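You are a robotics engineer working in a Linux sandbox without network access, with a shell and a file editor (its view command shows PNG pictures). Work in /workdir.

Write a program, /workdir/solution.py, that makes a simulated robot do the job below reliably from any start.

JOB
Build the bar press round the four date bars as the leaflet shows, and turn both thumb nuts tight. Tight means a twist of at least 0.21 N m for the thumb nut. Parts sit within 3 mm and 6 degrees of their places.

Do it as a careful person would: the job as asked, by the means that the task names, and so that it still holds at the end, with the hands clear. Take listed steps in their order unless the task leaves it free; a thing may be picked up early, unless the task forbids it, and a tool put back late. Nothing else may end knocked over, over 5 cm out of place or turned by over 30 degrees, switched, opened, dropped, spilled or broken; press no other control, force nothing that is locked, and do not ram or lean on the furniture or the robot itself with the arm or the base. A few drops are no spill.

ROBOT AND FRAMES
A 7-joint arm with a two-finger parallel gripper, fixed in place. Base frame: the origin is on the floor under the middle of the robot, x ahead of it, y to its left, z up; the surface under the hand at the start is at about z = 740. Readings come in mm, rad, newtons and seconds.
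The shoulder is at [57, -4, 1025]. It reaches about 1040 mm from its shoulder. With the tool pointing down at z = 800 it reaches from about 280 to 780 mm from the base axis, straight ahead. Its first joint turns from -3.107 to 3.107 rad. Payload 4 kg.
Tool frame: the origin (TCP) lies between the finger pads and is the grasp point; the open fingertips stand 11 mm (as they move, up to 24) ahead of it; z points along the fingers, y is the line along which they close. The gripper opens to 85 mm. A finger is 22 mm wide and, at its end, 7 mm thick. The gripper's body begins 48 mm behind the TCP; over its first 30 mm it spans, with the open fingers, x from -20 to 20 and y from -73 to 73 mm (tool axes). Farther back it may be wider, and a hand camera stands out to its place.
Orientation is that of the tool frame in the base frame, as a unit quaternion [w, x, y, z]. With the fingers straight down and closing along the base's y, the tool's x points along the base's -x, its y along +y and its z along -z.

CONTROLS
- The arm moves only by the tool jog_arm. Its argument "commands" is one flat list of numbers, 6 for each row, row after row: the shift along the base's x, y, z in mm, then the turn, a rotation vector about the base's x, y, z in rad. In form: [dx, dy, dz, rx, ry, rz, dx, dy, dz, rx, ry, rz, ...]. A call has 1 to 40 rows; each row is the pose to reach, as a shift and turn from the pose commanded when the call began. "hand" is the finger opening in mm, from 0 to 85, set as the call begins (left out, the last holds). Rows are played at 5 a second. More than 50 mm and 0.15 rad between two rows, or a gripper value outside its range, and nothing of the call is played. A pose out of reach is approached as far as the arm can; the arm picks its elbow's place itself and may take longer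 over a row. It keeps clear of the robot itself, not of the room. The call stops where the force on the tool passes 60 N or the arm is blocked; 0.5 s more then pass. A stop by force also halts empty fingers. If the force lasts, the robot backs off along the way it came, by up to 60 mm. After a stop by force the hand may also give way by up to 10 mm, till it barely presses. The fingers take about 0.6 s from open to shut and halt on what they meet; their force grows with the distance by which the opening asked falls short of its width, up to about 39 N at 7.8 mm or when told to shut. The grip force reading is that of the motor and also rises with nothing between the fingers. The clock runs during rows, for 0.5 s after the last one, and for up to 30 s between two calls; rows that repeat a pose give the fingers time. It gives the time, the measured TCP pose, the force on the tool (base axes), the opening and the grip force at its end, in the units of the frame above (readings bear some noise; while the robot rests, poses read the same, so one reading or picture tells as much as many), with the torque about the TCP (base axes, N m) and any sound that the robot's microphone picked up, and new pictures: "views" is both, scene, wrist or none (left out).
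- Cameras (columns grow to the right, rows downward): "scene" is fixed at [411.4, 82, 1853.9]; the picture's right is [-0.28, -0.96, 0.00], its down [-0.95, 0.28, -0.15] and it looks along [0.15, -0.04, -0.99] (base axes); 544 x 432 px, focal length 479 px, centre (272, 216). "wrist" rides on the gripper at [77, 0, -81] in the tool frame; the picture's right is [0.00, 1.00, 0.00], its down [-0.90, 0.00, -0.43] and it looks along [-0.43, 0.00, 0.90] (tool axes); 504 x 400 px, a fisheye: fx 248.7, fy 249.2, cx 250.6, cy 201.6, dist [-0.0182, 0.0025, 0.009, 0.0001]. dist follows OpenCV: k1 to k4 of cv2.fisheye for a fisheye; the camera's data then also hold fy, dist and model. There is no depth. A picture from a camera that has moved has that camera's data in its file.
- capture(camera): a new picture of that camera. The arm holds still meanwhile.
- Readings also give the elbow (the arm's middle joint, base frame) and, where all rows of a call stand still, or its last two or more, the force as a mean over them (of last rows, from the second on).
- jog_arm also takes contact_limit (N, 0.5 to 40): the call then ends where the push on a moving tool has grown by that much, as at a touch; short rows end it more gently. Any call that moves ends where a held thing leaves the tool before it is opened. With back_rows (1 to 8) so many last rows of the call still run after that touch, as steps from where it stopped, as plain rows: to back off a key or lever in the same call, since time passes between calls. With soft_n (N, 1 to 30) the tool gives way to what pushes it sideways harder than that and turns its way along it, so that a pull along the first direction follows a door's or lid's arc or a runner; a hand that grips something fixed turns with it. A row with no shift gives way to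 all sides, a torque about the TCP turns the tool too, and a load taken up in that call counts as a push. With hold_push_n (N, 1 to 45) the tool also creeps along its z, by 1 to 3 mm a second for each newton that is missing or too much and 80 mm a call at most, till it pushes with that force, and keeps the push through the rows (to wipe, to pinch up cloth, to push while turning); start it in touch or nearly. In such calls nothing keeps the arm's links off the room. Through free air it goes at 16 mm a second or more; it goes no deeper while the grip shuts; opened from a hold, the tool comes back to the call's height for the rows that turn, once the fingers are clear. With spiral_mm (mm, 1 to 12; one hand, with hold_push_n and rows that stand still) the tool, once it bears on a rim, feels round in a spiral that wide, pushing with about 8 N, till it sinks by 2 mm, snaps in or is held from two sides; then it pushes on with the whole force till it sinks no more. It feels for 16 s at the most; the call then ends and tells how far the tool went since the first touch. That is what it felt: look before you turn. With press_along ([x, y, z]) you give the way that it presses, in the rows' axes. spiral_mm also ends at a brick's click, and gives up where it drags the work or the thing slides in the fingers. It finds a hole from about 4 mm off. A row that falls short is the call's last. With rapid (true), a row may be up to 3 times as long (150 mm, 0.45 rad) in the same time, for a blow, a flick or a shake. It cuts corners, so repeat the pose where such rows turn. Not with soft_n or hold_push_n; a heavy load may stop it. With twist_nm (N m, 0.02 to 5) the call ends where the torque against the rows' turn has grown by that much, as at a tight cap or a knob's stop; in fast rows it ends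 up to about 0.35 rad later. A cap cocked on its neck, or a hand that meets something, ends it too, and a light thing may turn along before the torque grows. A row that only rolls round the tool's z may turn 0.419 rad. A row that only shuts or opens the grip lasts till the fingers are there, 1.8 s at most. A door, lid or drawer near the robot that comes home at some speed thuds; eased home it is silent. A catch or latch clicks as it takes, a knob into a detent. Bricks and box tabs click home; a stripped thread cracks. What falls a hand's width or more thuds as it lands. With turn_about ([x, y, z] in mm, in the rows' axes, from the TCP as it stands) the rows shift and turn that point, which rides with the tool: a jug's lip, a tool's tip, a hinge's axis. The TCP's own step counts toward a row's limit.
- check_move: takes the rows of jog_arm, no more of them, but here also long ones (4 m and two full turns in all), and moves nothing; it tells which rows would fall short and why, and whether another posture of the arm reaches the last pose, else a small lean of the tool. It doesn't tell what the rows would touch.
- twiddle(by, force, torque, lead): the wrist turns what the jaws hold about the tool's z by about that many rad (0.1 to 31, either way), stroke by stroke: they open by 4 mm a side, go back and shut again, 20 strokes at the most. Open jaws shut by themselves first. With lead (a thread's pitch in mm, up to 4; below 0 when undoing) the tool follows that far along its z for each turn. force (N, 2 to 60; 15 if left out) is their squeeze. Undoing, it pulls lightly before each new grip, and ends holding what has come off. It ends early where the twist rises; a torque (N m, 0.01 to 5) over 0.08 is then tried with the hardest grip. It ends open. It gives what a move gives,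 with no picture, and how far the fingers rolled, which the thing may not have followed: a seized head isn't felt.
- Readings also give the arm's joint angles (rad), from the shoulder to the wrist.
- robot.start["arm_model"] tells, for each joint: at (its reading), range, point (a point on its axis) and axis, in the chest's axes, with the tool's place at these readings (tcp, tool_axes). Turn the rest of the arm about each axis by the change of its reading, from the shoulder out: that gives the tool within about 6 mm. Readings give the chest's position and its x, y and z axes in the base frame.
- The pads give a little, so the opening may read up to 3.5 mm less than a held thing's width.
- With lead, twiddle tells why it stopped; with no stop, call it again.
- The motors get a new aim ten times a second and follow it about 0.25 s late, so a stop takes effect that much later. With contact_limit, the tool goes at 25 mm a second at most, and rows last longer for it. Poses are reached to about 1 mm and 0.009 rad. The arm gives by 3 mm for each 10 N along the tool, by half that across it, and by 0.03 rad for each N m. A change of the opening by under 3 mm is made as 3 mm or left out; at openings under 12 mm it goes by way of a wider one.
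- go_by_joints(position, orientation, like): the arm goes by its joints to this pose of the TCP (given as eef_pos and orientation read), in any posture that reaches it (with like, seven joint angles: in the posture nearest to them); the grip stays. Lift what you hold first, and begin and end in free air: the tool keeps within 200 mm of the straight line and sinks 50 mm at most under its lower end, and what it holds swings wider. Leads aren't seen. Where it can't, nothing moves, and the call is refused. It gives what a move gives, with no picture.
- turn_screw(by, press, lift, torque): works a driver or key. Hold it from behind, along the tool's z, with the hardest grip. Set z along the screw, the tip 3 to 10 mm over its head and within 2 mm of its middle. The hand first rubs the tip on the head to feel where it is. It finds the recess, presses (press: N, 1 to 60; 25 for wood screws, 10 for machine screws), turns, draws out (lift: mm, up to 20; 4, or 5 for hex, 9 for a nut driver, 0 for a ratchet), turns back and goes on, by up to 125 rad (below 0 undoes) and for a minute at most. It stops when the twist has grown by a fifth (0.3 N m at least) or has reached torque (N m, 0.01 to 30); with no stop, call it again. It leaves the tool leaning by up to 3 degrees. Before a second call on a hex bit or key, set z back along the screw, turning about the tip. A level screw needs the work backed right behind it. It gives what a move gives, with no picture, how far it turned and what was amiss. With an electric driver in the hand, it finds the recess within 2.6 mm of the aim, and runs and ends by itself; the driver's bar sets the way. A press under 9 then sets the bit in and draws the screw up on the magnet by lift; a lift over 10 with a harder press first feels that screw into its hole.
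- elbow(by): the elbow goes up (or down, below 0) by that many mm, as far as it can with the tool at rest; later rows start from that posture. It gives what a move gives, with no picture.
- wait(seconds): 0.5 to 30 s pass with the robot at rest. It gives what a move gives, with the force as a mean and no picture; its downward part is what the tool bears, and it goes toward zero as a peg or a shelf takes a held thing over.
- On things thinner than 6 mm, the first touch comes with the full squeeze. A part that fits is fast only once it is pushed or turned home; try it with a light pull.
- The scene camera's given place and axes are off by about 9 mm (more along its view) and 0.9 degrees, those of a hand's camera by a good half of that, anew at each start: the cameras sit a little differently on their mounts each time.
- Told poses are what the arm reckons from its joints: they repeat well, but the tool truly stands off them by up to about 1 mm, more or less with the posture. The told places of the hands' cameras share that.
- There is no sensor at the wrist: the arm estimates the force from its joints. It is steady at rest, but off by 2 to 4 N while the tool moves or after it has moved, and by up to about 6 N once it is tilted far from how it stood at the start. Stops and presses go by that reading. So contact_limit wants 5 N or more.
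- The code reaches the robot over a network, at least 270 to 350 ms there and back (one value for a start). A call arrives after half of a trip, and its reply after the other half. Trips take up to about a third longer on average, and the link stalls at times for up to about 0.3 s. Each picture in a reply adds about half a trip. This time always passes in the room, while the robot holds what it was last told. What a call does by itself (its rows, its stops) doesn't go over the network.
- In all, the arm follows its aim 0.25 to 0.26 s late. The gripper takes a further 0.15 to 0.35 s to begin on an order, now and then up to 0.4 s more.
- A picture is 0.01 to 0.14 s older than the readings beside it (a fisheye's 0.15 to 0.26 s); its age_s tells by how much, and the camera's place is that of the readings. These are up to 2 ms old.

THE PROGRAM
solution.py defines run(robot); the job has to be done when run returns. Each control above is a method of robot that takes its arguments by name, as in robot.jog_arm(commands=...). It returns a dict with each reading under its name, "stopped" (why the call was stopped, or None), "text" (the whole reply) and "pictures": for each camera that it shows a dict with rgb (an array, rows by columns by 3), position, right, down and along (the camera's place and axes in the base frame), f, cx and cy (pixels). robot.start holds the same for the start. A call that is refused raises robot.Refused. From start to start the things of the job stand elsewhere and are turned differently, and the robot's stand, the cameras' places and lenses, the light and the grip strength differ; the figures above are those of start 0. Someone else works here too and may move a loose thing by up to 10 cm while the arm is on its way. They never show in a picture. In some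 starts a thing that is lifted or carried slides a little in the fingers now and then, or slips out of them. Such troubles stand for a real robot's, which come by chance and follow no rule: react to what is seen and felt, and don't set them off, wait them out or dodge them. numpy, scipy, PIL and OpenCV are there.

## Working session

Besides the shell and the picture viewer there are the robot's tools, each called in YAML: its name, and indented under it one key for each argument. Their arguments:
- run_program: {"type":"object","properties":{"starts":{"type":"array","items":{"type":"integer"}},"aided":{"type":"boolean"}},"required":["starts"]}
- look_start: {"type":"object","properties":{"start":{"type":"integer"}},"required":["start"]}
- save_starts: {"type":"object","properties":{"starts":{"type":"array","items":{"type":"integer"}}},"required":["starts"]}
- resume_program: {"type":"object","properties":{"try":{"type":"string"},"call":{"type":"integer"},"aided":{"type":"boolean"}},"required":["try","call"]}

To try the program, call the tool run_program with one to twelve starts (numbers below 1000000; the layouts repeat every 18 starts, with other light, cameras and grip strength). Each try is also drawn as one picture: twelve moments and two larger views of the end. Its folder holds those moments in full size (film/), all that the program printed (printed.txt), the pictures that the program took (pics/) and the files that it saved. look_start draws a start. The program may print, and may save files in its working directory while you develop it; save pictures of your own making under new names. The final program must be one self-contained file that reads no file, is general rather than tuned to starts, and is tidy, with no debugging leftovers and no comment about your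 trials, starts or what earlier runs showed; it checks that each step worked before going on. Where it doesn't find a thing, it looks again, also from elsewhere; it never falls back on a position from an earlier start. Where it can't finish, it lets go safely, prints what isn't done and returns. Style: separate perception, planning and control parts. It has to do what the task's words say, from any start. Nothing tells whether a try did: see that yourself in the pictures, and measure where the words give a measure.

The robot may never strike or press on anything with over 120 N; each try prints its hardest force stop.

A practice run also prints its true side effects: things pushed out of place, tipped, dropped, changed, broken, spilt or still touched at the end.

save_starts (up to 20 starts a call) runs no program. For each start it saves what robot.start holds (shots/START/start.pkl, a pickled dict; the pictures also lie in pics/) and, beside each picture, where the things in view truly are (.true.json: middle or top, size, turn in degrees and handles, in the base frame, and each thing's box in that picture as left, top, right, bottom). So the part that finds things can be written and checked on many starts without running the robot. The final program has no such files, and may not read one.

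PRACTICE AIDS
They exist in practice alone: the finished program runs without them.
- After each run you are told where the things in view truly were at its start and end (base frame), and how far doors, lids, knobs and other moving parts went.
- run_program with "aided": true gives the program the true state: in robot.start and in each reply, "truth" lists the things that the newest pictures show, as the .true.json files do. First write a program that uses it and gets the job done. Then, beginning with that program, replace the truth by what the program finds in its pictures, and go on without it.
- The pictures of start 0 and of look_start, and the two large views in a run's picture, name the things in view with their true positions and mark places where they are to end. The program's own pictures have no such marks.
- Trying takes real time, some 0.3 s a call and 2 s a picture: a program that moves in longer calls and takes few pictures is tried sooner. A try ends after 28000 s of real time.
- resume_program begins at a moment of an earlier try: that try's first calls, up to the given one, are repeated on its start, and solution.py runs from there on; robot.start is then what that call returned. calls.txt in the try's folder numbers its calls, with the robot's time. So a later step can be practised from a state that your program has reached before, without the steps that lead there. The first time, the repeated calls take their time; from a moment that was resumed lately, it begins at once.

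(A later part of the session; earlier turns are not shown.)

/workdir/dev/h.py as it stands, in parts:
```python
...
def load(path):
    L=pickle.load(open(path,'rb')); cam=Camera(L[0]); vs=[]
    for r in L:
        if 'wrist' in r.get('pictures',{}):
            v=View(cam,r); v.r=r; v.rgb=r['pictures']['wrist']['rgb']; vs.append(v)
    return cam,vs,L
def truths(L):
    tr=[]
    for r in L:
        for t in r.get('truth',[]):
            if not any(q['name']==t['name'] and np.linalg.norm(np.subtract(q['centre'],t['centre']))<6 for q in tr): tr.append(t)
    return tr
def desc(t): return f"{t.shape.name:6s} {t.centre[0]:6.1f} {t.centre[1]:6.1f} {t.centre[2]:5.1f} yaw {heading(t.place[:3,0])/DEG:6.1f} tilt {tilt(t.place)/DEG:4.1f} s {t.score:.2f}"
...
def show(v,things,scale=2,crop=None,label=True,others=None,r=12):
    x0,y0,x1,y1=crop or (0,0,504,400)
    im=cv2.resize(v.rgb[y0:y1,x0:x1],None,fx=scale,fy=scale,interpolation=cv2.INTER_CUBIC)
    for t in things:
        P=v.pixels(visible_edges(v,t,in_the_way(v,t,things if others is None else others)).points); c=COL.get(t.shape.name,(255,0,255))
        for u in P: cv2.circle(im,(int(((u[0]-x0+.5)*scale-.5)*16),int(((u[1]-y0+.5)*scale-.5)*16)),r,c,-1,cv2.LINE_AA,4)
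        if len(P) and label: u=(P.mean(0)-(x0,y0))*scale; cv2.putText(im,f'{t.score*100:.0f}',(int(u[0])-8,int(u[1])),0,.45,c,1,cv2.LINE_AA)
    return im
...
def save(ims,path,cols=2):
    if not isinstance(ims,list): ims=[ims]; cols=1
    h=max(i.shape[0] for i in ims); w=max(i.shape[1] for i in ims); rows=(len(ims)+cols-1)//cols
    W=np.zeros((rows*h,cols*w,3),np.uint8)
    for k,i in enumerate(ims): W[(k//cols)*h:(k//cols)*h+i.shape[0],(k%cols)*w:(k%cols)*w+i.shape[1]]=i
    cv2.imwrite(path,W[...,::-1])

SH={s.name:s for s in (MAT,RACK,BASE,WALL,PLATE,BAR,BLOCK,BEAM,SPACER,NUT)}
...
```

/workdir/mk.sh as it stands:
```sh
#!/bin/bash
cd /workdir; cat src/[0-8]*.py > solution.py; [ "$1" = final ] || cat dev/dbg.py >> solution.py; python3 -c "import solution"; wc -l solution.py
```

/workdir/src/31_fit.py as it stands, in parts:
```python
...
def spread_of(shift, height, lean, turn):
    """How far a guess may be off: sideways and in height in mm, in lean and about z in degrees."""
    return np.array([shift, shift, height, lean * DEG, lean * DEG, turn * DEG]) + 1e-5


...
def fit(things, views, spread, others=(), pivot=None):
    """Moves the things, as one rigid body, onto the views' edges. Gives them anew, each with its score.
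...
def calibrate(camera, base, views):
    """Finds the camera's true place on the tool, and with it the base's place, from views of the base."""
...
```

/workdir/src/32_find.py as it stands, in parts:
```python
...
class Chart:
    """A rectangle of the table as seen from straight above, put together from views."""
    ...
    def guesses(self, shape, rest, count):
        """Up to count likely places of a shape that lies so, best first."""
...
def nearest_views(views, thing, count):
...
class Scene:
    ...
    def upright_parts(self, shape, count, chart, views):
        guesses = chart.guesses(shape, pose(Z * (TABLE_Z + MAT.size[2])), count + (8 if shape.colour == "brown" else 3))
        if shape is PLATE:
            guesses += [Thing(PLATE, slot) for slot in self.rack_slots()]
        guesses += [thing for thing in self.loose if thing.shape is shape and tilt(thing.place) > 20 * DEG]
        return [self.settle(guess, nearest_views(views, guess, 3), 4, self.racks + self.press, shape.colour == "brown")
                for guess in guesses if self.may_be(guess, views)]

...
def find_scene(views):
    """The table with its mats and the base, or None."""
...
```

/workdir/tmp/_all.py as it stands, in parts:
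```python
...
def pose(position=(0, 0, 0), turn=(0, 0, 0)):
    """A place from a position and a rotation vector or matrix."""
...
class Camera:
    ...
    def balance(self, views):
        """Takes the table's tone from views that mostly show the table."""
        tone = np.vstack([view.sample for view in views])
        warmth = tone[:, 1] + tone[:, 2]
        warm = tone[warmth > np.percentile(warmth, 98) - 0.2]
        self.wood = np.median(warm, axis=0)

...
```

```bash
cd /workdir; cat src/60_job.py; cat dev/dbg.py
```

```text
# ======================================================================================================
# Control: the job
# ======================================================================================================

ATTEMPTS = 8
THREAD_PITCH = 1.25
NUT_TRAVEL = 8.1  # from where the thread takes to just above the spacer
TIGHT = 0.32  # N m; well over the twist that is asked for


class Unfinished(Exception):
    """The job can't be taken any further."""


def search_pattern(step):
    """Offsets in ever wider rings round a guess."""
    return [np.zeros(3)] + [ring * step * out for ring in (1, 2, 3) for out in circle(6 * ring, 0.5 * ring)]


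class Builder:
    def __init__(self, robot):
        self.arm = Arm(robot)
        self.scene = None
        self.setbacks = 0  # since the last part went in
        self.held = None  # the part in the hand
        self.pick = None  # the pick that took it
        self.grip = None  # its place in the tool's frame, as last measured

    # Looking

    def survey(self, again):
        options = {} if self.held else {"hand": 85}
        views = [self.arm.look_from(tool, **options) for tool in survey_poses(self.arm.camera, again)]
        return views

    def get_bearings(self):
        """Finds the table, the base and the parts, and the camera's true place on the hand."""
        camera = self.arm.camera
        for again in range(4):
            views = self.survey(again)
            camera.balance(views)
            self.scene = scene = find_scene(views)
            if scene is None:
                continue
            round_base = [self.arm.look_from(tool) for tool in calibration_poses(camera, scene.base)]
            scene.base = calibrate(camera, scene.base, round_base + nearest_views(views, scene.base, 3))
            if scene.base.score > 0.5:
                scene.mats = [fit([mat], views, spread_of(4, 0.1, 0, 2))[0] for mat in scene.mats]
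                scene.find_loose(views)
                return
            camera.mount = camera.told_mount
        raise Unfinished("the base wasn't found")

    def take_stock(self):
        """Looks the whole table over again."""
        for again in range(3):
            views = self.survey(self.setbacks + again)
            if self.scene.find_press(views):
                if not self.held:
                    base = self.scene.base
                    yaw = min(heading(base.place[:3, 1]) + np.array([0, np.pi]),
                              key=lambda yaw: abs(wrap(yaw - middle_yaw(base.centre))))
                    self.count_in(self.next_shape(), within_reach(tool_pose(base.centre, yaw)))
                    self.scene.find_loose(views, self.next_shape())
                    self.arm.skyline = self.scene.skyline
                return
        raise Unfinished("the press wasn't found again")

    def study(self, part):
        """Looks at a loose part from both sides and fits it anew."""
        arm, scene = self.arm, self.scene
        along = part.place[:3, 0] if abs(part.place[2, 0]) < 0.7 else part.place[:3, 2]
        yaw = heading(along) if part.shape.turns <= 2 else middle_yaw(part.centre)
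        yaw = min((yaw, yaw + np.pi), key=lambda yaw: abs(wrap(yaw - middle_yaw(part.centre))))
        room, views = Room(scene), []
        for side in (-1, 1):
            poses = [within_reach(arm.above(tool_pose(part.centre, yaw) @ pose((-15, side * by, 0))))
                     for by in (60, 30, 0, -25)]
            clear = [tool for tool in poses if room.crowding(apply(tool, hand_points(60))) < 5]
            views.append(arm.look_from((clear or poses[2:])[0], hand=60))
        self.update(part, scene.settle(part, views, 4, self.others(part), toppled=True))
        return views

    def others(self, part):
        return [thing for thing in self.scene.things if thing is not part]

    @staticmethod
    def update(part, fitted):
        if fitted.score < FOUND:
            raise Trouble(f"the {part.shape.name} isn't where it was")
        part.place, part.score = fitted.place, fitted.score

    # Taking and putting down

    def plan(self, part):
        pick = plan_pick(self.scene, part)
        if pick is None:
            raise Trouble(f"there is no way to take the {part.shape.name}")
        return pick

    def take(self, part):
        """Looks at the part, takes it and lifts it."""
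        arm = self.arm
        views = self.study(part)
        for _ in range(3):
            pick = self.plan(part)
            back = (part.top + 10 - apply(pick.tool, Z * finger_reach(pick.opening))[2]) / -pick.tool[2, 2]
            before = pick.tool @ pose(-Z * min(back, 50))
            arm.travel(before, hand=pick.opening)
            if not arm.feel(before, 8, 8, look=True):
                raise Trouble(f"something is in the way above the {part.shape.name}")
            planned = Thing(part.shape, part.place)
            self.update(part, self.scene.settle(part, views + [arm.view()], 2, self.others(part)))
            if fit([part], [arm.view()], spread_of(1, 1, 1, 1), self.others(part))[0].score < FOUND:
                raise Trouble(f"the {part.shape.name} was moved")
            shift, turn = misfit(part, planned.place)
            if shift < 3 and turn < 5 * DEG:
                break
        change = closest_equal(part, planned.place) @ inverse(planned.place)
        if not arm.feel(change @ pick.tool, 3, 6) and arm.error(change @ pick.tool) > 4:
            arm.move(before)
            raise Trouble(f"the fingers didn't get round the {part.shape.name}")
        arm.set_hand(pick.handling.shut)
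        self.scene.loose.remove(part)
        arm.skyline = self.scene.skyline
        off = inverse(arm.tool) @ change @ pick.tool
        pick.grip = pose(off[:3, 3] * (1, 0, 1), rotation_vector(off) * Y) @ pick.grip
        self.held, self.pick, self.grip = part, pick, pick.grip
        arm.load = apply(pick.grip, part.shape.skin)
        self.check_hold()
        arm.move(shifted(arm.tool, 20 * Z), 5)
        self.check_hold()
        arm.rise()
        self.check_hold()

    def check_hold(self):
        handling, gap = self.pick.handling, self.arm.gap
        least = handling.shut + 0.5 if handling.squeeze else max(2, handling.width - 3.5)
        if not least < gap < handling.width + 3:
            raise Trouble(f"the {self.held.shape.name} isn't held as it should be (opening {gap:.1f} mm)")

    def measure_hold(self, view):
        """Fits the held part in the view. Tells whether it has slid in the fingers."""
        self.check_hold()
        fitted, slid = fit_held(self.held.shape, self.pick.grip, view, self.scene.press)
        if fitted.score < 0.3:
            raise Trouble(f"the {self.held.shape.name} doesn't show in the hand")
        self.grip = inverse(view.tool) @ fitted.place
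        self.held.place, self.arm.load = fitted.place, apply(self.grip, self.held.shape.skin)
        if slid:
            self.pick.grip = self.grip
        return slid

    def let_go(self):
        """Opens the hand and draws it back."""
        arm, part = self.arm, self.held
        arm.set_hand(release_opening(self.pick.handling))
        part.place = arm.tool @ self.grip
        self.held, arm.load = None, np.zeros((0, 3))
        if tilt(arm.tool @ DOWN) > 30 * DEG:
            arm.move(arm.tool @ pose(-45 * Z), 8)
        arm.skyline = max(arm.skyline, part.top)
        arm.rise()

    def put_aside(self):
        """Puts the held part down on a free place, as near to upright as the hold allows."""
        arm, scene, part, handling = self.arm, self.scene, self.held, self.pick.handling
        up = Z if self.pick.up is None else self.pick.up
        place = spare_place(scene, part.shape, self.grip, handling.width, up)
        if place is None:
            raise Unfinished(f"there is no room to put the {part.shape.name} down")
        self.measure_hold(arm.look_from(place @ inverse(self.grip)))
        if arm.feel(shifted(place, 10 * Z) @ inverse(self.grip), 8, 8, look=True):
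            self.measure_hold(arm.view())
            arm.feel(shifted(place, 3 * Z) @ inverse(self.grip), 3, 8)
            arm.feel(shifted(arm.tool, -Z * (2 if handling.squeeze else 8)), 0.5, 5)
        self.let_go()
        scene.loose.append(right_way_up(scene.rested(part)))

    def recover(self):
        """Frees the hand and looks the table over."""
        if self.held is not None:
            if self.arm.gap > self.pick.handling.shut + 0.5 + (0 if self.pick.handling.squeeze else 1):
                self.put_aside()
            else:
                self.held, self.arm.load = None, np.zeros((0, 3))
        self.take_stock()

    # Building

    def over_seat(self):
        """Brings the held part above its seat and looks at both. Gives the seat, in the base's frame, and the drop."""
        arm, scene, shape = self.arm, self.scene, self.held.shape
        for _ in range(4):
            _, seat, drop = best_seat(Room(scene), shape, self.grip, free_seats(scene, shape))
            if seat is None or (shape is NUT and (tilt(self.grip @ DOWN) > 4 * DEG or abs(self.grip[0, 3]) > 2.5)):
                break
            before = scene.base.place
            view = arm.look_from(seat @ inverse(self.grip))
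            slid = self.measure_hold(view)
            if not scene.follow_press([view], spread_of(3, 0.3, 0.1, 1.5), [self.held]):
                self.take_stock()
            elif misfit(scene.base, before)[0] < 8 and not slid:
                return inverse(before) @ seat, drop
        return None, None

    def tool_for(self, seat, height, offset=(0, 0, 0)):
        """The tool's pose that holds the part at this height over the seat."""
        return shifted(self.scene.base.place @ seat, offset + Z * height) @ inverse(self.grip)

    def height_over(self, seat):
        return (inverse(self.scene.base.place @ seat) @ self.arm.tool @ self.grip)[2, 3]

    def aim(self, seat, offset):
        """Measures the held part against the press from a little above the rim, and brings it down to the rim.

        The joints have some play, so every step goes downward.
        """
        arm, rim = self.arm, self.pick.handling.rim
        for _ in range(3):
            arm.feel(self.tool_for(seat, rim + 12), 8, 8, look=True)
            view = arm.view()
            slid = self.measure_hold(view)
            if not self.scene.follow_press([view], spread_of(1.5, 0.3, 0.1, 0.7), [self.held]):
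                raise Trouble("the press was moved")
            if not slid:
                break
        arm.feel(self.tool_for(seat, rim + 3, offset), 3, 8)

    def insert(self, seat, drop):
        """Lowers the held part into its seat, trying round about where it catches on the rim."""
        arm, shape, rim = self.arm, self.held.shape, self.pick.handling.rim
        for offset in [np.zeros(3)] + search_pattern(0.8)[:5]:
            self.aim(seat, offset)
            entered = arm.feel(self.tool_for(seat, max(drop, rim - 6), offset), 1, 8)
            if not entered and shape in (SPACER, BEAM):
                arm.jog([[0] * 6] * 2, hold_push_n=8, spiral_mm=3)
                entered = self.height_over(seat) < rim - 3.5
            if entered and not (shape.turns <= 2 and self.measure_hold(arm.view())):
                arm.feel(shifted(arm.tool, -Z * (self.height_over(seat) - (drop or -4))), 1.5, 8)
                if self.height_over(seat) < max(drop + 2.5, min(rim - 8, 8)):
                    return
            arm.move(shifted(arm.tool, Z * (rim + 20 - self.height_over(seat))), 5)
        raise Trouble(f"the {shape.name} doesn't go in")

    def count_in(self, shape, tool):
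        """Looks at the free seats for this kind of part from above, and counts what sits there to the press."""
        scene, before = self.scene, len(self.scene.built)
        views = [self.arm.look_from(tool) for tool in pair_of_poses(tool)]
        guesses = [Thing(shape, seat) for seat in free_seats(scene, shape)]
        scene.follow_press(views, spread_of(1.5, 0.3, 0.1, 0.7), guesses)
        for seat in free_seats(scene, shape):
            part = scene.seated(shape, seat, views)
            if part is not None:
                scene.built.append(part)
        return len(scene.built) > before

    def build_in(self, shape):
        """Takes one part of this kind and builds it in, or sets it up so that it can be."""
        parts = sorted((thing for thing in self.scene.loose if thing.shape is shape),
                       key=lambda thing: np.linalg.norm(thing.centre - SHOULDER) + 500 * tilt(thing.place))
        if not parts:
            raise Trouble(f"no {shape.name} is to be seen")
        self.take(parts[self.setbacks // 2 % len(parts)])
        seat, drop = self.over_seat() if self.pick.up is None else (None, None)
        if seat is None:
            return self.put_aside()
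        if shape is NUT:
            self.start_nut(seat)
        else:
            self.insert(seat, drop)
            self.let_go()
        if not self.count_in(shape, self.arm.tool):
            raise Trouble(f"the {shape.name} doesn't sit in its place")

    def pull_base_near(self):
        """Draws the base closer by its near stud if the far one is out of reach."""
        arm, scene = self.arm, self.scene
        pull = pull_needed(scene)
        if not pull.any():
            return
        stud = min((apply(scene.base.place, (x, 0, STUD_TOP - 22)) for x in (-STUD_X, STUD_X)),
                   key=lambda point: np.linalg.norm(point - SHOULDER))
        tool = tool_pose(stud, heading(pull) + np.pi / 2)
        if scene.follow_press([arm.look_from(tool, hand=40)], spread_of(3, 0.3, 0.1, 1.5)) and arm.feel(tool, 5):
            arm.set_hand(0)
            arm.move(shifted(arm.tool, pull), 2)
            arm.set_hand(40)
            scene.move_press(shifted(scene.base.place, pull))
        arm.rise(look=True)
        if not scene.follow_press([arm.view()], spread_of(4, 0.3, 0.1, 3)):
            self.take_stock()

    # The nuts

    def touch_down(self, seat, offset):
        """Lowers the held nut onto its stud. Gives the height at which it touches."""
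        self.arm.feel(self.tool_for(seat, self.pick.handling.rim - 6, offset), 0.5, 6)
        return self.arm.tool[2, 3]

    def start_nut(self, seat):
        """Sets the held nut on its stud and runs it down till it nearly bears."""
        arm, rim = self.arm, self.pick.handling.rim
        beside = 2.5 * arm.tool[:3, 1]
        self.aim(seat, beside)
        stud_top = self.touch_down(seat, beside)
        for offset in search_pattern(0.8)[:4]:
            arm.move(self.tool_for(seat, rim + 15), 5)
            self.aim(seat, offset)
            if self.touch_down(seat, offset) > stud_top - 1.3:
                arm.jog([[0] * 6] * 2, hold_push_n=8, spiral_mm=2)
                arm.jog([[0] * 6] * 4, hold_push_n=2)
            if arm.tool[2, 3] < stud_top - 1.3:
                break
        else:
            raise Trouble("the nut doesn't go onto the stud")
        self.held, arm.load = None, np.zeros((0, 3))
        self.run_down(NUT_TRAVEL)

    def run_down(self, way):
        """Turns the nut between the fingers down by this many mm, or till it is tight. Tells whether it is."""
        arm, left, tight = self.arm, way / THREAD_PITCH * 2 * np.pi, False
        while left > 0.5 and not tight:
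            reply = arm.twiddle(by=min(left, 31), lead=THREAD_PITCH, torque=TIGHT)
            left -= max(reply["fingers rolled"], 1)
            tight = reply["stopped"]
        arm.rise()
        return tight

    def tighten(self):
        """Turns the two nuts down in turn, a little at a time, so that the beam stays level."""
        arm, scene = self.arm, self.scene
        nuts = [thing for thing in scene.built if thing.shape is NUT]
        tight = 0
        for nut in 8 * nuts:
            yaw = middle_yaw(nut.centre)
            views = [arm.look_from(tool, hand=42) for tool in pair_of_poses(arm.above(tool_pose(nut.centre, yaw)))[::-1]]
            if not scene.follow_press(views, spread_of(3, 0.3, 0.1, 1.5)):
                self.take_stock()
                continue
            nut.place = fit([nut], views, spread_of(0.3, 3, 0.1, 0), scene.press)[0].place
            arm.feel(tool_pose(nut.place[:3, 3] + Z * (HANDLING[NUT].tip + finger_reach(29)), yaw), 4, 8)
            tight = tight + 1 if self.run_down(0.5) else 0
            if tight == 4:
                return
        raise Unfinished("the nuts aren't tight")

    def next_shape(self):
        built = [thing.shape for thing in self.scene.built]
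        return next((shape for shape, count in PARTS.items() if built.count(shape) < count), None)

    def build(self):
        self.get_bearings()
        self.pull_base_near()
        while self.next_shape():
            shape, built = self.next_shape(), len(self.scene.built)
            try:
                self.build_in(shape)
            except Trouble as trouble:
                print(f"{trouble}; looking again")
                self.recover()
            self.setbacks = 0 if len(self.scene.built) > built else self.setbacks + 1
            if self.setbacks >= ATTEMPTS:
                raise Unfinished(f"a {shape.name} isn't built in")
        self.tighten()


def run(robot):
    builder = Builder(robot)
    try:
        builder.build()
        print("The press is built and both nuts are tight.")
    except (Unfinished, Trouble, robot.Refused) as reason:
        print(f"Not finished: {reason}")
    builder.arm.rise()


# ---------------- development only ----------------
import pickle as _pk, time as _tm, traceback as _tb
np.set_printoptions(suppress=True, linewidth=220, precision=2)
_LOG=[]; _CALLS=[]; _NOTES=[]; _FITS=[]
def _d(t): return f"{t.shape.name} {t.centre[0]:.1f} {t.centre[1]:.1f} {t.centre[2]:.1f} y{heading(t.place[:3,0])/DEG:.1f} t{tilt(t.place)/DEG:.1f} s{t.score:.2f}"
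def _note(*a): _NOTES.append(f"[{len(_LOG)-1}] "+' '.join(str(x) for x in a))
def _truth(t):
    for r in _LOG[::-1]:
        if r.get('truth'):
            c=[q for q in r['truth'] if t.shape.name.replace('beam','bridge') in q['name'] and np.linalg.norm(t.centre-q['centre'])<25]
            if c: q=min(c,key=lambda q:np.linalg.norm(t.centre-q['centre'])); return f"| true d{t.centre-q['centre']} y{q['yaw']:.0f} t{q['tilt']}"
            return '| ?'
    return ''
def _keep(tag,views,things): _FITS.append((len(_LOG)-1,tag,[v.n for v in views],[(t.shape.name,t.place.copy(),t.score) for t in things]))
class _Robot:
    def __init__(s,r): s._r=r; s.start=r.start; s.Refused=r.Refused; _LOG.append(r.start); _CALLS.append(('start',{})); r.start['n']=0
    def __getattr__(s,name):
        def call(**kw):
            r=getattr(s._r,name)(**kw); r['n']=len(_LOG); _LOG.append(r); _CALLS.append((name,kw))
            l,y=lean_and_yaw(tool_place(r)); st=(r['stopped'] or '')
            st='TOUCH' if 'changed by as much' in st else st[:250]
            k={a:(round(b,1) if isinstance(b,float) else b) for a,b in kw.items() if a!='commands' and b!='none'}
            c=np.array(kw['commands'][-6:-3]) if 'commands' in kw else ''
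            _NOTES.append(f"   {len(_LOG)-1} {name[:3]} {r['time_s']:.0f}s {c} {k or ''} -> {r['eef_pos']} l{l[:2]/DEG} y{y/DEG:.1f} F{r['force']} g{r['finger_gap']}/{r['finger_force']} q7 {r['joint angles'][6]} {st} {r.get('fingers rolled','')}"+(' TEXT '+' '.join(l for l in r['text'].split('\n') if not l.startswith(('time_s','eef','orient','force','finger_','joint','elbow','chest','truth')))[:400] if name=='twiddle' or 'spiral_mm' in kw else ''))
            return r
        return call
def _wrap(owner,name,after=None,before=None):
    f=getattr(owner,name) if owner is not None else globals()[name]
    def g(*a,**k):
        if before: before(*a,**k)
        r=f(*a,**k)
        if after: after(r,*a,**k)
        return r
    if owner is None: globals()[name]=g
    else: setattr(owner,name,g)
_S={'deep':0}
_wrap(View,'__init__',lambda r,s,c,rep: setattr(s,'n',rep.get('n')))
def _a(r,s,g,v,*a,**k):
    if not _S['deep']: _note('settle',_d(r),_truth(r)); _keep('settle',v,[r])
_wrap(Scene,'settle',_a)
def _a(r,s,v,*a): _S['deep']=0; _note('loose',len(s.loose),s.low,s.high,'; '.join(_d(t) for t in s.things)); _keep('survey',v,s.things)
_wrap(Scene,'fallen_parts',lambda r,*a:_note('fallen','; '.join(_d(t)+' c%.2f '%a[0].credit(t)+_truth(t) for t in sorted(r,key=lambda t:-a[0].credit(t))[:3])))
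_wrap(Scene,'find_loose',_a,lambda *a:_S.update(deep=1))
def _a(r,s,v,*a): _note('press',r,'moved',(s.base.place-_S['b'])[:3,3],_d(s.base)); _keep('press',v,s.press)
_wrap(Scene,'follow_press',_a,lambda s,*a:_S.update(b=s.base.place.copy()))
def _a(r,shape,grip,view,*a):
    r,sl=r; g=inverse(view.tool)@r.place; _note('held SLID' if sl else 'held',_d(r),'d',apply(g,shape.centre)-apply(grip,shape.centre),rotation_vector(g@inverse(grip))/DEG,_truth(r)); _keep('held',[view],[r])
_wrap(None,'fit_held',_a)
def _a(r,c,b,v): _note('calib',_d(r),c.mount[:3,3],rotation_vector(inverse(c.told_mount)@c.mount)/DEG,_truth(r)); _S['mount']=c.mount; _S['wood']=c.wood
_wrap(None,'calibrate',_a)
def _a(r,s,part):
    if r is None: _note('plan none')
    else: g=inverse(r.grip); _note('plan',f'cost {r.cost:.1f} open {r.opening:.0f} at',apply(g,Z*finger_reach(r.handling.width)),'lean',np.round(tilt(g@DOWN)/DEG),'tool lean',np.round(tilt(r.tool@DOWN)/DEG),r.handling.width,r.up,f'{_tm.process_time()-_S["t"]:.1f}s')
_wrap(Builder,'plan',_a,lambda *a:_S.update(t=_tm.process_time()))
def _a(t,s,shape,seat,v):
    if t is not None: _note('SEATED',_d(t),'off',(inverse(seat)@t.place)[:3,3],_truth(t)); _keep('seated',v,s.press+[t])
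_wrap(Scene,'seated',_a)
_wrap(None,'speckle_height',lambda r,*a: r and _note('speckle',r))
_wrap(Builder,'height_over',lambda r,s,seat:_note('height %.1f'%r,(inverse(s.scene.base.place@seat)@s.arm.tool@s.grip)[:2,3]))
_wrap(Builder,'build_in',None,lambda s,shape:_note('=====',shape.name))
_wrap(Builder,'put_aside',None,lambda s:_note('PUT ASIDE'))
_wrap(Trouble,'__init__',None,lambda s,*a:_note('TROUBLE',*a))
_wrap(Builder,'run_down',None,lambda s,way:_note('run down',way,[(inverse(s.scene.base.place)@t.place)[:3,3] for t in s.scene.built if t.shape is NUT]))
_wrap(Builder,'touch_down',lambda r,*a:_note('touch %.1f'%r))
_DROP={}   # name: how many are dropped on purpose
exec(open('/workdir/dev/drops.txt').read())
_rng=np.random.default_rng()
def _a(s):
    n=s.held.shape.name
    if _DROP.get(n,0)>0:
        _DROP[n]-=1; arm=s.arm; goal=arm.above(free_seats(s.scene,s.held.shape)[0]@inverse(s.grip)); f=_rng.uniform(0,0.9)*(_rng.random()<.7)
        way=(goal[:3,3]-arm.tool[:3,3])*(1,1,0); turn=np.clip(rotation_vector(goal@inverse(arm.tool))[2],-1,1)
        _note('DROP',n,round(f,2)); arm.move(shifted(arm.tool,way*f)@pose(turn=-Z*turn*f)); arm.move(shifted(arm.tool,unit(way)*(110 if f else 3)),hand=float(s.pick.handling.width+8)); arm.set_hand(0)
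        raise Trouble('dropped on purpose')
_wrap(Builder,'over_seat',None,_a)
_run=run
def run(robot):
    t=_tm.time()
    try: _run(_Robot(robot))
    except Exception: _NOTES.append(_tb.format_exc()); print(_tb.format_exc()[-600:])
    print('calls',len(_LOG),'pics',sum(bool(r.get('pictures')) for r in _LOG),'robot s',_LOG[-1]['time_s'],'real',round(_tm.time()-t),'cpu',round(_tm.process_time()))
    open('notes.txt','w').write('\n'.join(_NOTES)+'\n')
    _pk.dump(_LOG,open('log.pkl','wb')); _pk.dump((_CALLS,_FITS,_S),open('dbg.pkl','wb'))
```

```bash
cd /workdir; ./mk.sh; cat dev/t2.py; cat dev/h.py; cat dev/t25.py; ls runs | tail -50; cat nn.sh; cat dev/ed.py
```

```text
1895 solution.py
from h import *
ims=[]
for s in map(int,sys.argv[1:]):
    cam,vs,L=load(f'/workdir/runs/011_start{s}/log.pkl'); t0=time.time(); S=vs[1:7]
    cam.balance(S); sc=find_scene(S)
    sc.base=calibrate(cam,sc.base,vs[7:10] if s in (26,30,35) else vs[7:])
    sc.mats=[fit([m],S,spread_of(4,.1,0,2))[0] for m in sc.mats]
    sc.find_loose(S); keep=sc.things[2:]
    print(s,sc.low,sc.high,len(sc.loose),round(time.time()-t0),' '.join(f'{t.shape.name[:3]}{t.score*100:.0f}'+(f't{tilt(t.place)/DEG:.0f}' if tilt(t.place)>.02 else '') for t in sorted(keep,key=lambda t:t.shape.name)))
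    for t in truths(L):
        k=min(keep,key=lambda k:np.linalg.norm(k.centre-t['centre'])); e=k.centre-t['centre']; ti=tilt(k.place)/DEG
        if k.shape is BAR: ti=min(ti,180-ti)
        if np.abs(e).max()>2.5 or k.shape.name not in t['name'].replace('bridge','beam') or abs(ti-t['tilt'])>4: print('   off',t['name'],t['centre'],t['yaw'],t['tilt'],desc(k))
    ims+=[show(vs[i],sc.things,2,(60,0,444,290)) for i in (5,3)]
save(ims[:6],'../tmp/a.png',2)
"""offline harness: exec the src pieces"""
import glob, pickle, sys, time, os
os.environ['OMP_NUM_THREADS']='1'; os.environ['OPENBLAS_NUM_THREADS']='1'
_src=''.join(open(f).read() for f in sorted(glob.glob('/workdir/src/[0-8]*.py')))
open('/workdir/tmp/_all.py','w').write(_src)
sys.path.insert(0,'/workdir/tmp')
from _all import *
import _all
np.set_printoptions(suppress=True,linewidth=200,precision=2)
SURV=[18,19,20,22,25,26,27,28,30,31,33,35]
def load(path):
    L=pickle.load(open(path,'rb')); cam=Camera(L[0]); vs=[]
    for r in L:
        if 'wrist' in r.get('pictures',{}):
            v=View(cam,r); v.r=r; v.rgb=r['pictures']['wrist']['rgb']; vs.append(v)
    return cam,vs,L
def truths(L):
    tr=[]
    for r in L:
        for t in r.get('truth',[]):
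            if not any(q['name']==t['name'] and np.linalg.norm(np.subtract(q['centre'],t['centre']))<6 for q in tr): tr.append(t)
    return tr
def desc(t): return f"{t.shape.name:6s} {t.centre[0]:6.1f} {t.centre[1]:6.1f} {t.centre[2]:5.1f} yaw {heading(t.place[:3,0])/DEG:6.1f} tilt {tilt(t.place)/DEG:4.1f} s {t.score:.2f}"
COL={'mat':(255,255,255),'base':(255,0,255),'wall':(0,255,0),'plate':(255,0,0),'bar':(0,255,255),'block':(255,255,0),'beam':(255,0,255),'spacer':(0,255,0),'nut':(0,0,255)}
def show(v,things,scale=2,crop=None,label=True,others=None,r=12):
    x0,y0,x1,y1=crop or (0,0,504,400)
    im=cv2.resize(v.rgb[y0:y1,x0:x1],None,fx=scale,fy=scale,interpolation=cv2.INTER_CUBIC)
    for t in things:
        P=v.pixels(visible_edges(v,t,in_the_way(v,t,things if others is None else others)).points); c=COL.get(t.shape.name,(255,0,255))
        for u in P: cv2.circle(im,(int(((u[0]-x0+.5)*scale-.5)*16),int(((u[1]-y0+.5)*scale-.5)*16)),r,c,-1,cv2.LINE_AA,4)
        if len(P) and label: u=(P.mean(0)-(x0,y0))*scale; cv2.putText(im,f'{t.score*100:.0f}',(int(u[0])-8,int(u[1])),0,.45,c,1,cv2.LINE_AA)
    return im
def around(v,t,things=None,size=(120,90),scale=3,**kw):
    c=np.clip(v.pixels(t.centre).astype(int),np.array(size)//2,np.array([504,400])-np.array(size)//2)
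    return show(v,things or [t],scale,(c[0]-size[0]//2,c[1]-size[1]//2,c[0]+size[0]//2,c[1]+size[1]//2),**kw)
def save(ims,path,cols=2):
    if not isinstance(ims,list): ims=[ims]; cols=1
    h=max(i.shape[0] for i in ims); w=max(i.shape[1] for i in ims); rows=(len(ims)+cols-1)//cols
    W=np.zeros((rows*h,cols*w,3),np.uint8)
    for k,i in enumerate(ims): W[(k//cols)*h:(k//cols)*h+i.shape[0],(k%cols)*w:(k%cols)*w+i.shape[1]]=i
    cv2.imwrite(path,W[...,::-1])

SH={s.name:s for s in (MAT,RACK,BASE,WALL,PLATE,BAR,BLOCK,BEAM,SPACER,NUT)}
def loadrun(d):
    d=glob.glob(f'/workdir/runs/{d}*')[0] if not d.startswith('/') else d
    cam,vs,L=load(d+'/log.pkl'); C,F,S=pickle.load(open(d+'/dbg.pkl','rb'))
    cam.mount=S['mount']; cam.wood=S['wood']; V={v.r['n']:v for v in vs}
    F=[(n,tag,ns,[Thing(SH[a],b,c) for a,b,c in th]) for n,tag,ns,th in F]
    return cam,V,L,C,F
"""t25.py run n: replays find_loose on the survey that ended near call n"""
from h import *
import re,_all
def replay(run,n=None,pic=False):
    cam,V,L,C,F=loadrun(run); S=[(k,ns,t) for k,tag,ns,t in F if tag=='survey']
    m=re.search(r'loose \d+ \[(.*?)\] \[(.*?)\]',open(glob.glob(f'/workdir/runs/{run}*')[0]+'/notes.txt').read())
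    lo,hi=[np.array(g.split(),float) for g in m.groups()]
    k,ns,th=min(S,key=lambda s:abs(s[0]-n))
    press=[t for j,tag,_,t in F if tag in('press','seated') and j<=k]
    press=press[-1] if press else [t for t in th if t.shape is BASE]
    sc=Scene(lo,hi,[t for t in th if t.shape is MAT],press[0],[],press[1:]); vs=[V[i] for i in ns]
    f=Scene.fallen_parts; sc.first_views=[V[i] for i in S[0][1]]; sc.first_loose=[t for t in S[0][2] if t.shape in PARTS]
    b=[t.shape for t in sc.built]; shape=next(s for s,c in PARTS.items() if b.count(s)<c)
    def g(*a):
        r=f(*a); print('   cand',[desc(t)+f' c{sc.credit(t):.2f}' for t in sorted(r,key=lambda t:-sc.credit(t))[:3]]); return r
    Scene.fallen_parts=g
    t=time.time(); sc.find_loose(vs,shape); Scene.fallen_parts=f
    tr=truths(L[ns[0]:ns[-1]+1]); print(run,k,len(sc.loose)+len(sc.built),f'{time.time()-t:.0f}s')
    ims=[]
    for t in sc.loose:
        c=[q for q in tr if t.shape.name in q['name'] and np.linalg.norm(t.centre-q['centre'])<25]
        if tilt(t.place)>25*DEG or t.score<.5 or (c and c[0]['tilt']>25): print('  ',desc(t),c and (c[0]['centre'],c[0]['yaw'],c[0]['tilt']))
    return sc,vs
if __name__=='__main__':
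    for a in sys.argv[1:]:
        r,n=a.split(':'); replay(r,int(n))
002_start5
003_start0
004_start4
004_start5
004_start6
005_start3
006_start3
007_start3
008_start3
009_start3
010_start3
011_start18
011_start19
011_start20
011_start22
011_start25
011_start26
011_start27
011_start28
011_start30
011_start31
011_start33
011_start35
012_start4
013_start4
013_start5
013_start7
014_start4
014_start5
014_start7
015_start3
015_start6
015_start7
#!/bin/bash
# nn.sh run from to [all]: notes between calls
f=$(ls -d /workdir/runs/$1*/notes.txt | head -1)
awk -v a=${2:-0} -v b=${3:-99999} -v all=${4:-} '{n=$1; gsub(/[\[\]]/,"",n); if(n+0>=a && n+0<=b && (all!="" || $0 ~ /^\[/)) print}' $f | sed 's/  */ /g; s/\[ /[/g; s/ \]/]/g; s/.views.: .wrist./W/; s/.contact_limit./cl/' | cut -c1-${W:-190}
def sub(p,*pairs):
    p='/workdir/'+p; s=open(p).read()
    for a,b in pairs:
        assert s.count(a)==1,(p,a,s.count(a))
        s=s.replace(a,b)
    open(p,'w').write(s)
def cut(p,start,end,new):
    p='/workdir/'+p; s=open(p).read(); assert s.count(start)==1,(start,s.count(start))
    i=s.index(start); j=s.index(end,i+1) if end else len(s)
    open(p,'w').write(s[:i]+new+s[j:])
```

```bash
cd /workdir/dev; (python3 t2.py 18 19 20 22 25 26 > ../tmp/o1.txt 2>&1 &  sleep 2; python3 t2.py 27 28 30 31 33 35 > ../tmp/o2.txt 2>&1; wait); cat ../tmp/o1.txt ../tmp/o2.txt
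```

```text
18 [ 442. -542.] [850.  500.5] 20 19 bar86 bar81 bar79t7 bar72 bas69 bea69 blo69 blo69 blo67t13 blo57 nut77 nut75 pla78 pla75 pla67 pla68 pla65 rac76 spa77 spa69 wal75 wal68t10
   off grooved wall [788.0, 320.0, 762.0] 90.0 0 wall    791.4  319.7 762.3 yaw   90.0 tilt 10.0 s 0.68
   off date bar [545.0, 348.0, 758.0] -90.0 0 bar     545.8  347.9 757.4 yaw -179.9 tilt  6.7 s 0.79
19 [ 445.  -495.5] [862.  551.5] 20 19 bar84 bar80 bar70t9 bar66t21 bas66 bea67 blo74 blo73 blo70 blo65 nut74 nut73 pla75 pla69 pla68 pla65 pla59 rac75 spa75 spa72 wal75 wal64
20 [ 338.5 -492.5] [688.  557.5] 20 17 bar74 bar70 bar71 bar76 bas65 bea66 blo70 blo69 blo66 blo62 nut78 nut79 pla63 pla62 pla56 pla55 pla55 rac67 spa55t23 spa41t22 wal73 wal65
22 [ 355. -539.] [778.  506.5] 20 18 bar83 bar78t8 bar79 bar71 bas67 bea63 blo69 blo69 blo69 blo67 nut78 nut77t9 pla77 pla70 pla73 pla66 pla64 rac79 spa78 spa70t20 wal78 wal68
   off date bar [445.0, 292.0, 758.0] -90.0 0 bar     445.9  292.6 757.5 yaw   -0.5 tilt  8.0 s 0.78
25 [ 353.5 -503. ] [781. 508.] 19 18 bar85t15 bar71 bar69 bar65t20 bas65 bea57 blo68 blo64t10 blo64 blo63t11 nut75 nut73 pla69 pla71t2 pla66 pla65t2 pla63 rac68 spa72 spa72 wal58
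   off grooved wall [637.0, 367.0, 762.0] -91.0 0 wall    684.5  366.6 761.9 yaw   89.4 tilt  0.1 s 0.58
   off date bar [502.0, 508.0, 754.0] 89.0 19 bar     502.8  505.4 755.1 yaw  178.2 tilt 19.6 s 0.65
26 [ 448.  -594.5] [862.  452.5] 20 16 bar80 bar76 bar72 bar74t9 bas67 bea68 blo74 blo72 blo69 blo68 nut76 nut72 pla78 pla76 pla74 pla66 pla66 rac71 spa78 spa72t26 wal79t4 wal68
27 [ 412. -542.] [821.5 499. ] 20 19 bar83 bar79 bar75 bar77 bas63 bea70 blo77 blo73 blo69 blo64 nut78 nut71t35 pla71 pla70 pla71 pla67 pla66 rac78 spa72 spa63t25 wal76 wal67
28 [ 454. -500.] [854.5 553. ] 20 18 bar75t90 bar76 bar74 bar68 bas67 bea52 blo71 blo67 blo65 blo61 nut73 nut67 pla74 pla66 pla65 pla65 pla61 rac73 spa63 spa54 wal72 wal66
30 [ 350.5 -444.5] [754.  596.5] 20 18 bar74 bar76t13 bar71 bar67 bas68 bea59 blo69 blo57 blo61 blo60 nut71 nut59t8 pla62 pla61 pla58 pla59 pla59 rac74 spa67 spa66 wal65 wal68
   off date bar [631.0, 564.0, 754.0] 97.0 18 bar     633.5  566.6 750.1 yaw    7.4 tilt  0.0 s 0.74
   off date bar [440.0, 391.0, 758.0] -109.0 0 bar     442.7  392.9 757.6 yaw  159.9 tilt 12.7 s 0.76
31 [ 403. -548.] [821.5 496. ] 20 18 bar80 bar76t8 bar75t10 bar70 bas67 bea60 blo65 blo61 blo60t11 blo62 nut77 nut69 pla77 pla75t4 pla77t5 pla71t3 pla66 rac72 spa67 spa66 wal70t4 wal65
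   off parting plate [608.0, 364.0, 764.0] -90.0 0 plate   609.6  363.9 760.3 yaw  179.4 tilt  4.0 s 0.75
   off parting plate [608.0, 320.0, 764.0] -90.0 0 plate   609.3  317.9 760.6 yaw  179.6 tilt  2.6 s 0.71
   off parting plate [608.0, 276.0, 764.0] -90.0 0 plate   609.0  275.6 761.3 yaw  179.7 tilt  5.0 s 0.77
   off date bar [495.0, 348.0, 758.0] -90.0 0 bar     497.0  346.8 755.8 yaw   -0.4 tilt  7.7 s 0.76
33 [ 355.  -648.5] [770.5 406. ] 20 18 bar67t16 bar66 bar74 bar69 bas67 bea55 blo64 blo60 blo58t15 blo60 nut72 nut69 pla57 pla66 pla59 pla61 pla62 rac59 spa64 spa59t25 wal54 wal61
   off grooved wall [688.0, 220.0, 762.0] 90.0 0 wall    691.1  219.3 761.4 yaw   89.5 tilt  0.0 s 0.54
   off date bar [620.0, 367.0, 754.0] -68.0 10 bar     622.7  367.3 753.4 yaw   21.3 tilt 16.1 s 0.67
   off pressing block [418.0, -530.0, 761.0] 62.0 22 block   416.7 -530.0 760.5 yaw  152.0 tilt 15.4 s 0.58
   off date bar [427.0, 276.0, 758.0] 169.0 0 bar     427.3  278.5 757.8 yaw   78.0 tilt  0.0 s 0.66
   off date bar [445.0, 192.0, 758.0] -90.0 0 bar     448.4  193.0 757.4 yaw   -0.6 tilt  0.0 s 0.74
   off date bar [445.0, 136.0, 758.0] -90.0 0 bar     448.0  137.0 757.3 yaw  179.2 tilt  0.0 s 0.69
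35 [ 413.5 -489.5] [814. 550.] 20 17 bar73t4 bar65 bar62 bar56t11 bas68 bea50 blo56 blo62 blo61 blo60 nut63 nut62 pla66t8 pla59 pla61 pla61t3 pla50 rac67 spa57 spa52 wal58 wal54
   off parting plate [608.0, 370.0, 764.0] -90.0 0 plate   609.1  373.0 761.4 yaw  178.8 tilt  8.2 s 0.66
   off date bar [495.0, 454.0, 758.0] -90.0 0 bar     500.0  454.0 757.4 yaw  179.1 tilt  0.0 s 0.62
   off date bar [495.0, 286.0, 758.0] -90.0 0 bar     496.7  288.1 754.7 yaw  179.5 tilt  4.3 s 0.73
```

```bash
cd /workdir/dev; cat > t26.py <<'E'
from h import *
s=int(sys.argv[1]); shape=SH[sys.argv[2]]
cam,vs,L=load(f'/workdir/runs/011_start{s}/log.pkl'); S=vs[1:7]
cam.balance(S); sc=find_scene(S)
sc.base=calibrate(cam,sc.base,vs[7:10] if s in (26,30,35) else vs[7:])
sc.mats=[fit([m],S,spread_of(4,.1,0,2))[0] for m in sc.mats]
ch=Chart(S,sc.low-30,sc.high+30)
g=ch.guesses(shape,pose(Z*748),8)
for t in g: print(desc(t))
print([ (t['centre'],t['yaw']) for t in truths(L) if shape.name in t['name']])
for t in sc.upright_parts(shape,2,ch,S): print('  ',desc(t),t.across)
vv=nearest_views(S,g[0],2)
save([show(v,g[:3],2) for v in vv],'../tmp/a.png',2)
E
python3 t26.py 25 wall
```

```text
wall    685.0  367.0 762.0 yaw   90.0 tilt  0.0 s 0.72
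wall    599.5  274.0 762.0 yaw    4.0 tilt  0.0 s 0.51
wall    599.5  460.0 762.0 yaw  176.0 tilt  0.0 s 0.51
wall    686.5  431.5 762.0 yaw   88.0 tilt  0.0 s 0.47
wall    562.0  515.5 762.0 yaw  178.0 tilt  0.0 s 0.45
wall    638.5  367.0 762.0 yaw   90.0 tilt  0.0 s 0.45
wall    601.0  377.5 762.0 yaw   90.0 tilt  0.0 s 0.44
wall    514.0  374.5 762.0 yaw   88.0 tilt  0.0 s 0.44
[([637.0, 367.0, 762.0], -91.0), ([684.0, 367.0, 762.0], 89.0)]
   wall    684.5  366.6 761.9 yaw   89.4 tilt  0.1 s 0.58 0.5783184101055194
   wall    597.8  268.0 764.9 yaw    1.4 tilt 13.3 s 0.35 0.2989911267357151
   wall    597.4  460.5 762.2 yaw  178.2 tilt  0.0 s 0.26 0.2237215456755265
   wall    685.1  429.7 762.2 yaw   89.0 tilt  0.0 s 0.35 0.2756671452926377
   wall    571.0  521.4 754.0 yaw -179.9 tilt  0.0 s 0.24 0.1838538836985127
```

View /workdir/tmp/a.png

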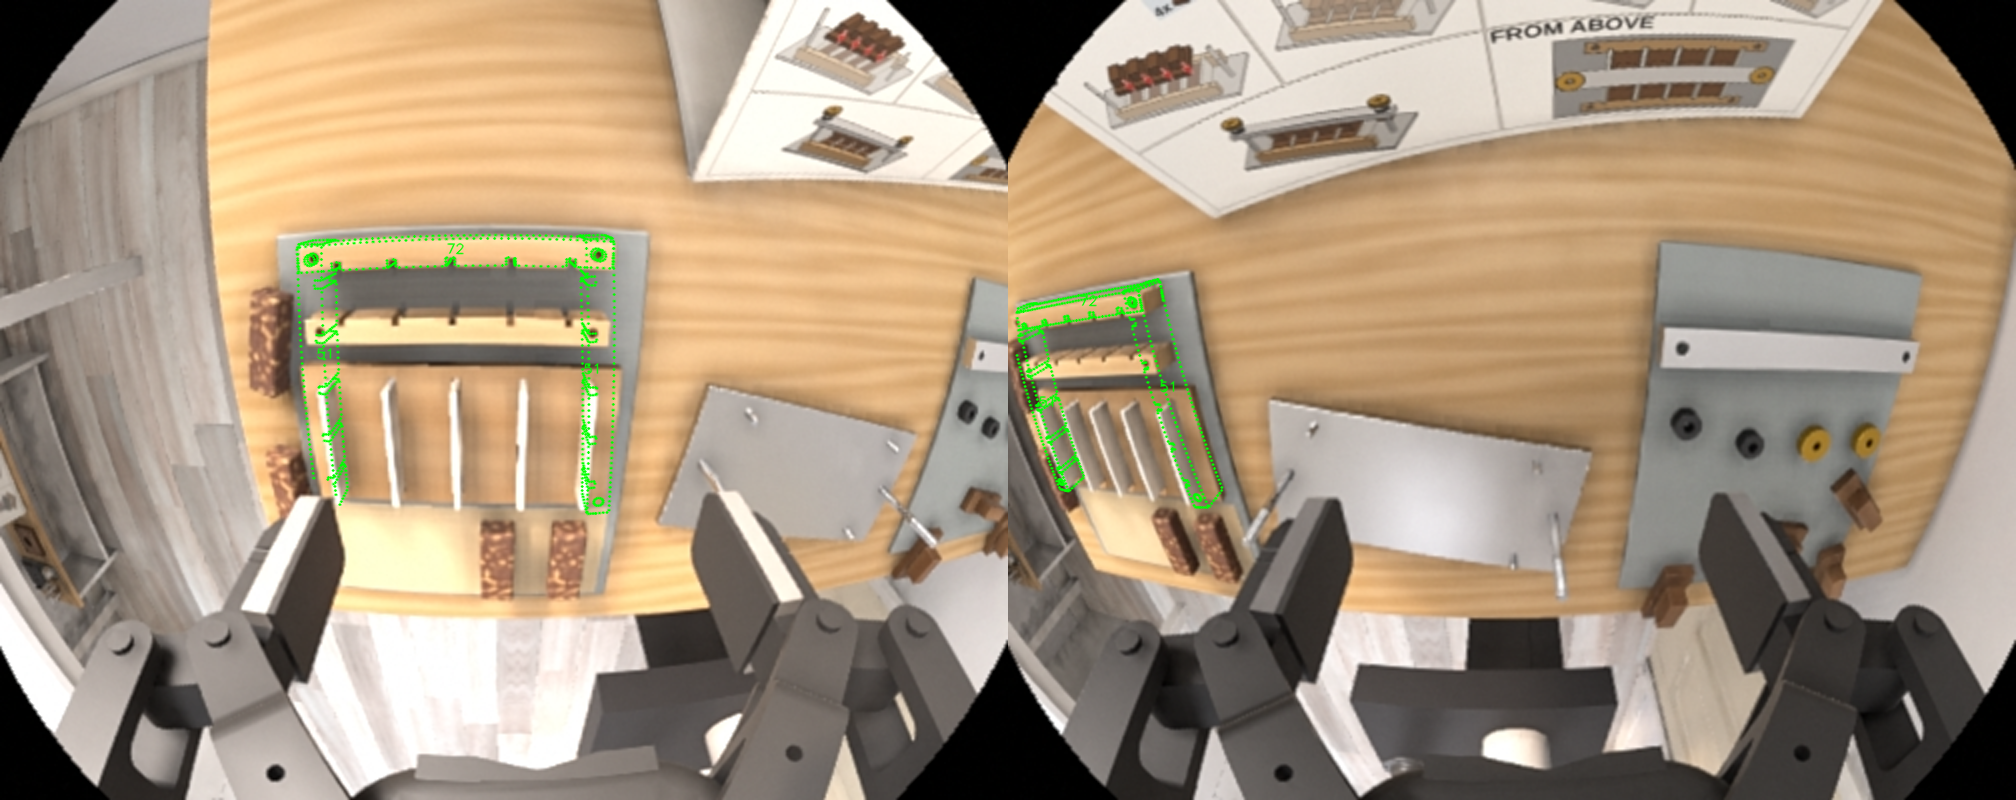

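```bash
cd /workdir; tail -n 3 runs/015*/printed.txt; nproc; W=600 ./nn.sh 015_start6 0 99999 a | grep -E "twi" | head; W=260 ./nn.sh 015_start6 0 99999 | grep -E "=====" | tr '\n' ' '
```

```text
==> runs/015_start3/printed.txt <==
the nut doesn't go onto the stud; looking again
Not finished: a nut isn't built in
calls 607 pics 276 robot s 2147.6 real 3091 cpu 137

==> runs/015_start6/printed.txt <==
the nut doesn't go onto the stud; looking again
Not finished: a nut isn't built in
calls 545 pics 241 robot s 1998.0 real 2714 cpu 107

==> runs/015_start7/printed.txt <==
no wall is to be seen; looking again
Not finished: a wall isn't built in
calls 84 pics 68 robot s 281.9 real 289 cpu 76
2
 359 twi 1016s {'by': 31, 'lead': 1.2} -> [621.4, -8.7, 864.5] l[-0.08 -0.57] y-15.7 F[-0.3, 0.9, 0.2] g44.1/0.0 q7 -2.927 16.057 TEXT mean force: [-0.22, 0.87, 0.18] torque: [-0.12, 0.01, 0.1] fingers rolled: 16.057 strokes: 6
 360 twi 1089s {'by': 31, 'lead': 1.2} -> [620.7, -8.5, 861.8] l[-0.87 -0.46] y-15.9 F[0.4, -0.2, 0.8] g44.1/0.1 q7 -2.939 15.708 TEXT mean force: [0.56, -0.17, 0.85] torque: [0.03, -0.07, 0.07] fingers rolled: 15.708 strokes: 6
 361 twi 1162s {'by': 31, 'lead': 1.2} -> [620.9, -8.4, 858.4] l[-0.55 0.19] y-16.2 F[-0.2, 0.3, -0.4] g44.1/0.0 q7 -2.944 15.708 TEXT mean force: [-0.24, 0.25, -0.33] torque: [0.08, -0.14, 0.06] fingers rolled: 15.708 strokes: 6
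 362 twi 1234s {'by': 31, 'lead': 1.2} -> [621.2, -8.4, 856.1] l[-1.08 0.04] y112.0 F[0.2, 2.8, 0.6] g44.1/0.1 q7 -1.018 10.35 TEXT mean force: [0.1, 2.6, 0.66] torque: [-0.3, -0.05, 0.09] fingers rolled: 10.35 strokes: 7
 363 twi 1263s {'by': 31, 'lead': 1.2} -> [621.5, -9.2, 856.4] l[-0.64 -0.11] y110.4 F[0.0, 1.4, 0.7] g44.1/0.0 q7 -1.037 it turns too hard, or the strokes slip, at about 0.44 N m 1.082 TEXT mean force: [-0.19, 1.64, 0.45] torque: [-0.17, 0.02, 0.15] fingers rolled: 1.082 strokes: 4 stopped: it turns too hard, or the strokes slip, at about 0.44 N m
[16] ===== wall [34] ===== wall [52] ===== plate [70] ===== plate [88] ===== plate [106] ===== plate [124] ===== plate [142] ===== bar [160] ===== bar [178] ===== bar [196] ===== bar [214] ===== block [234] ===== block [252] ===== block [273] ===== block [293] ===== beam [312] ===== spacer [329] ===== spacer [346] ===== nut [367] ===== nut [411] ===== nut [455] ===== nut [499] ===== nut 
```

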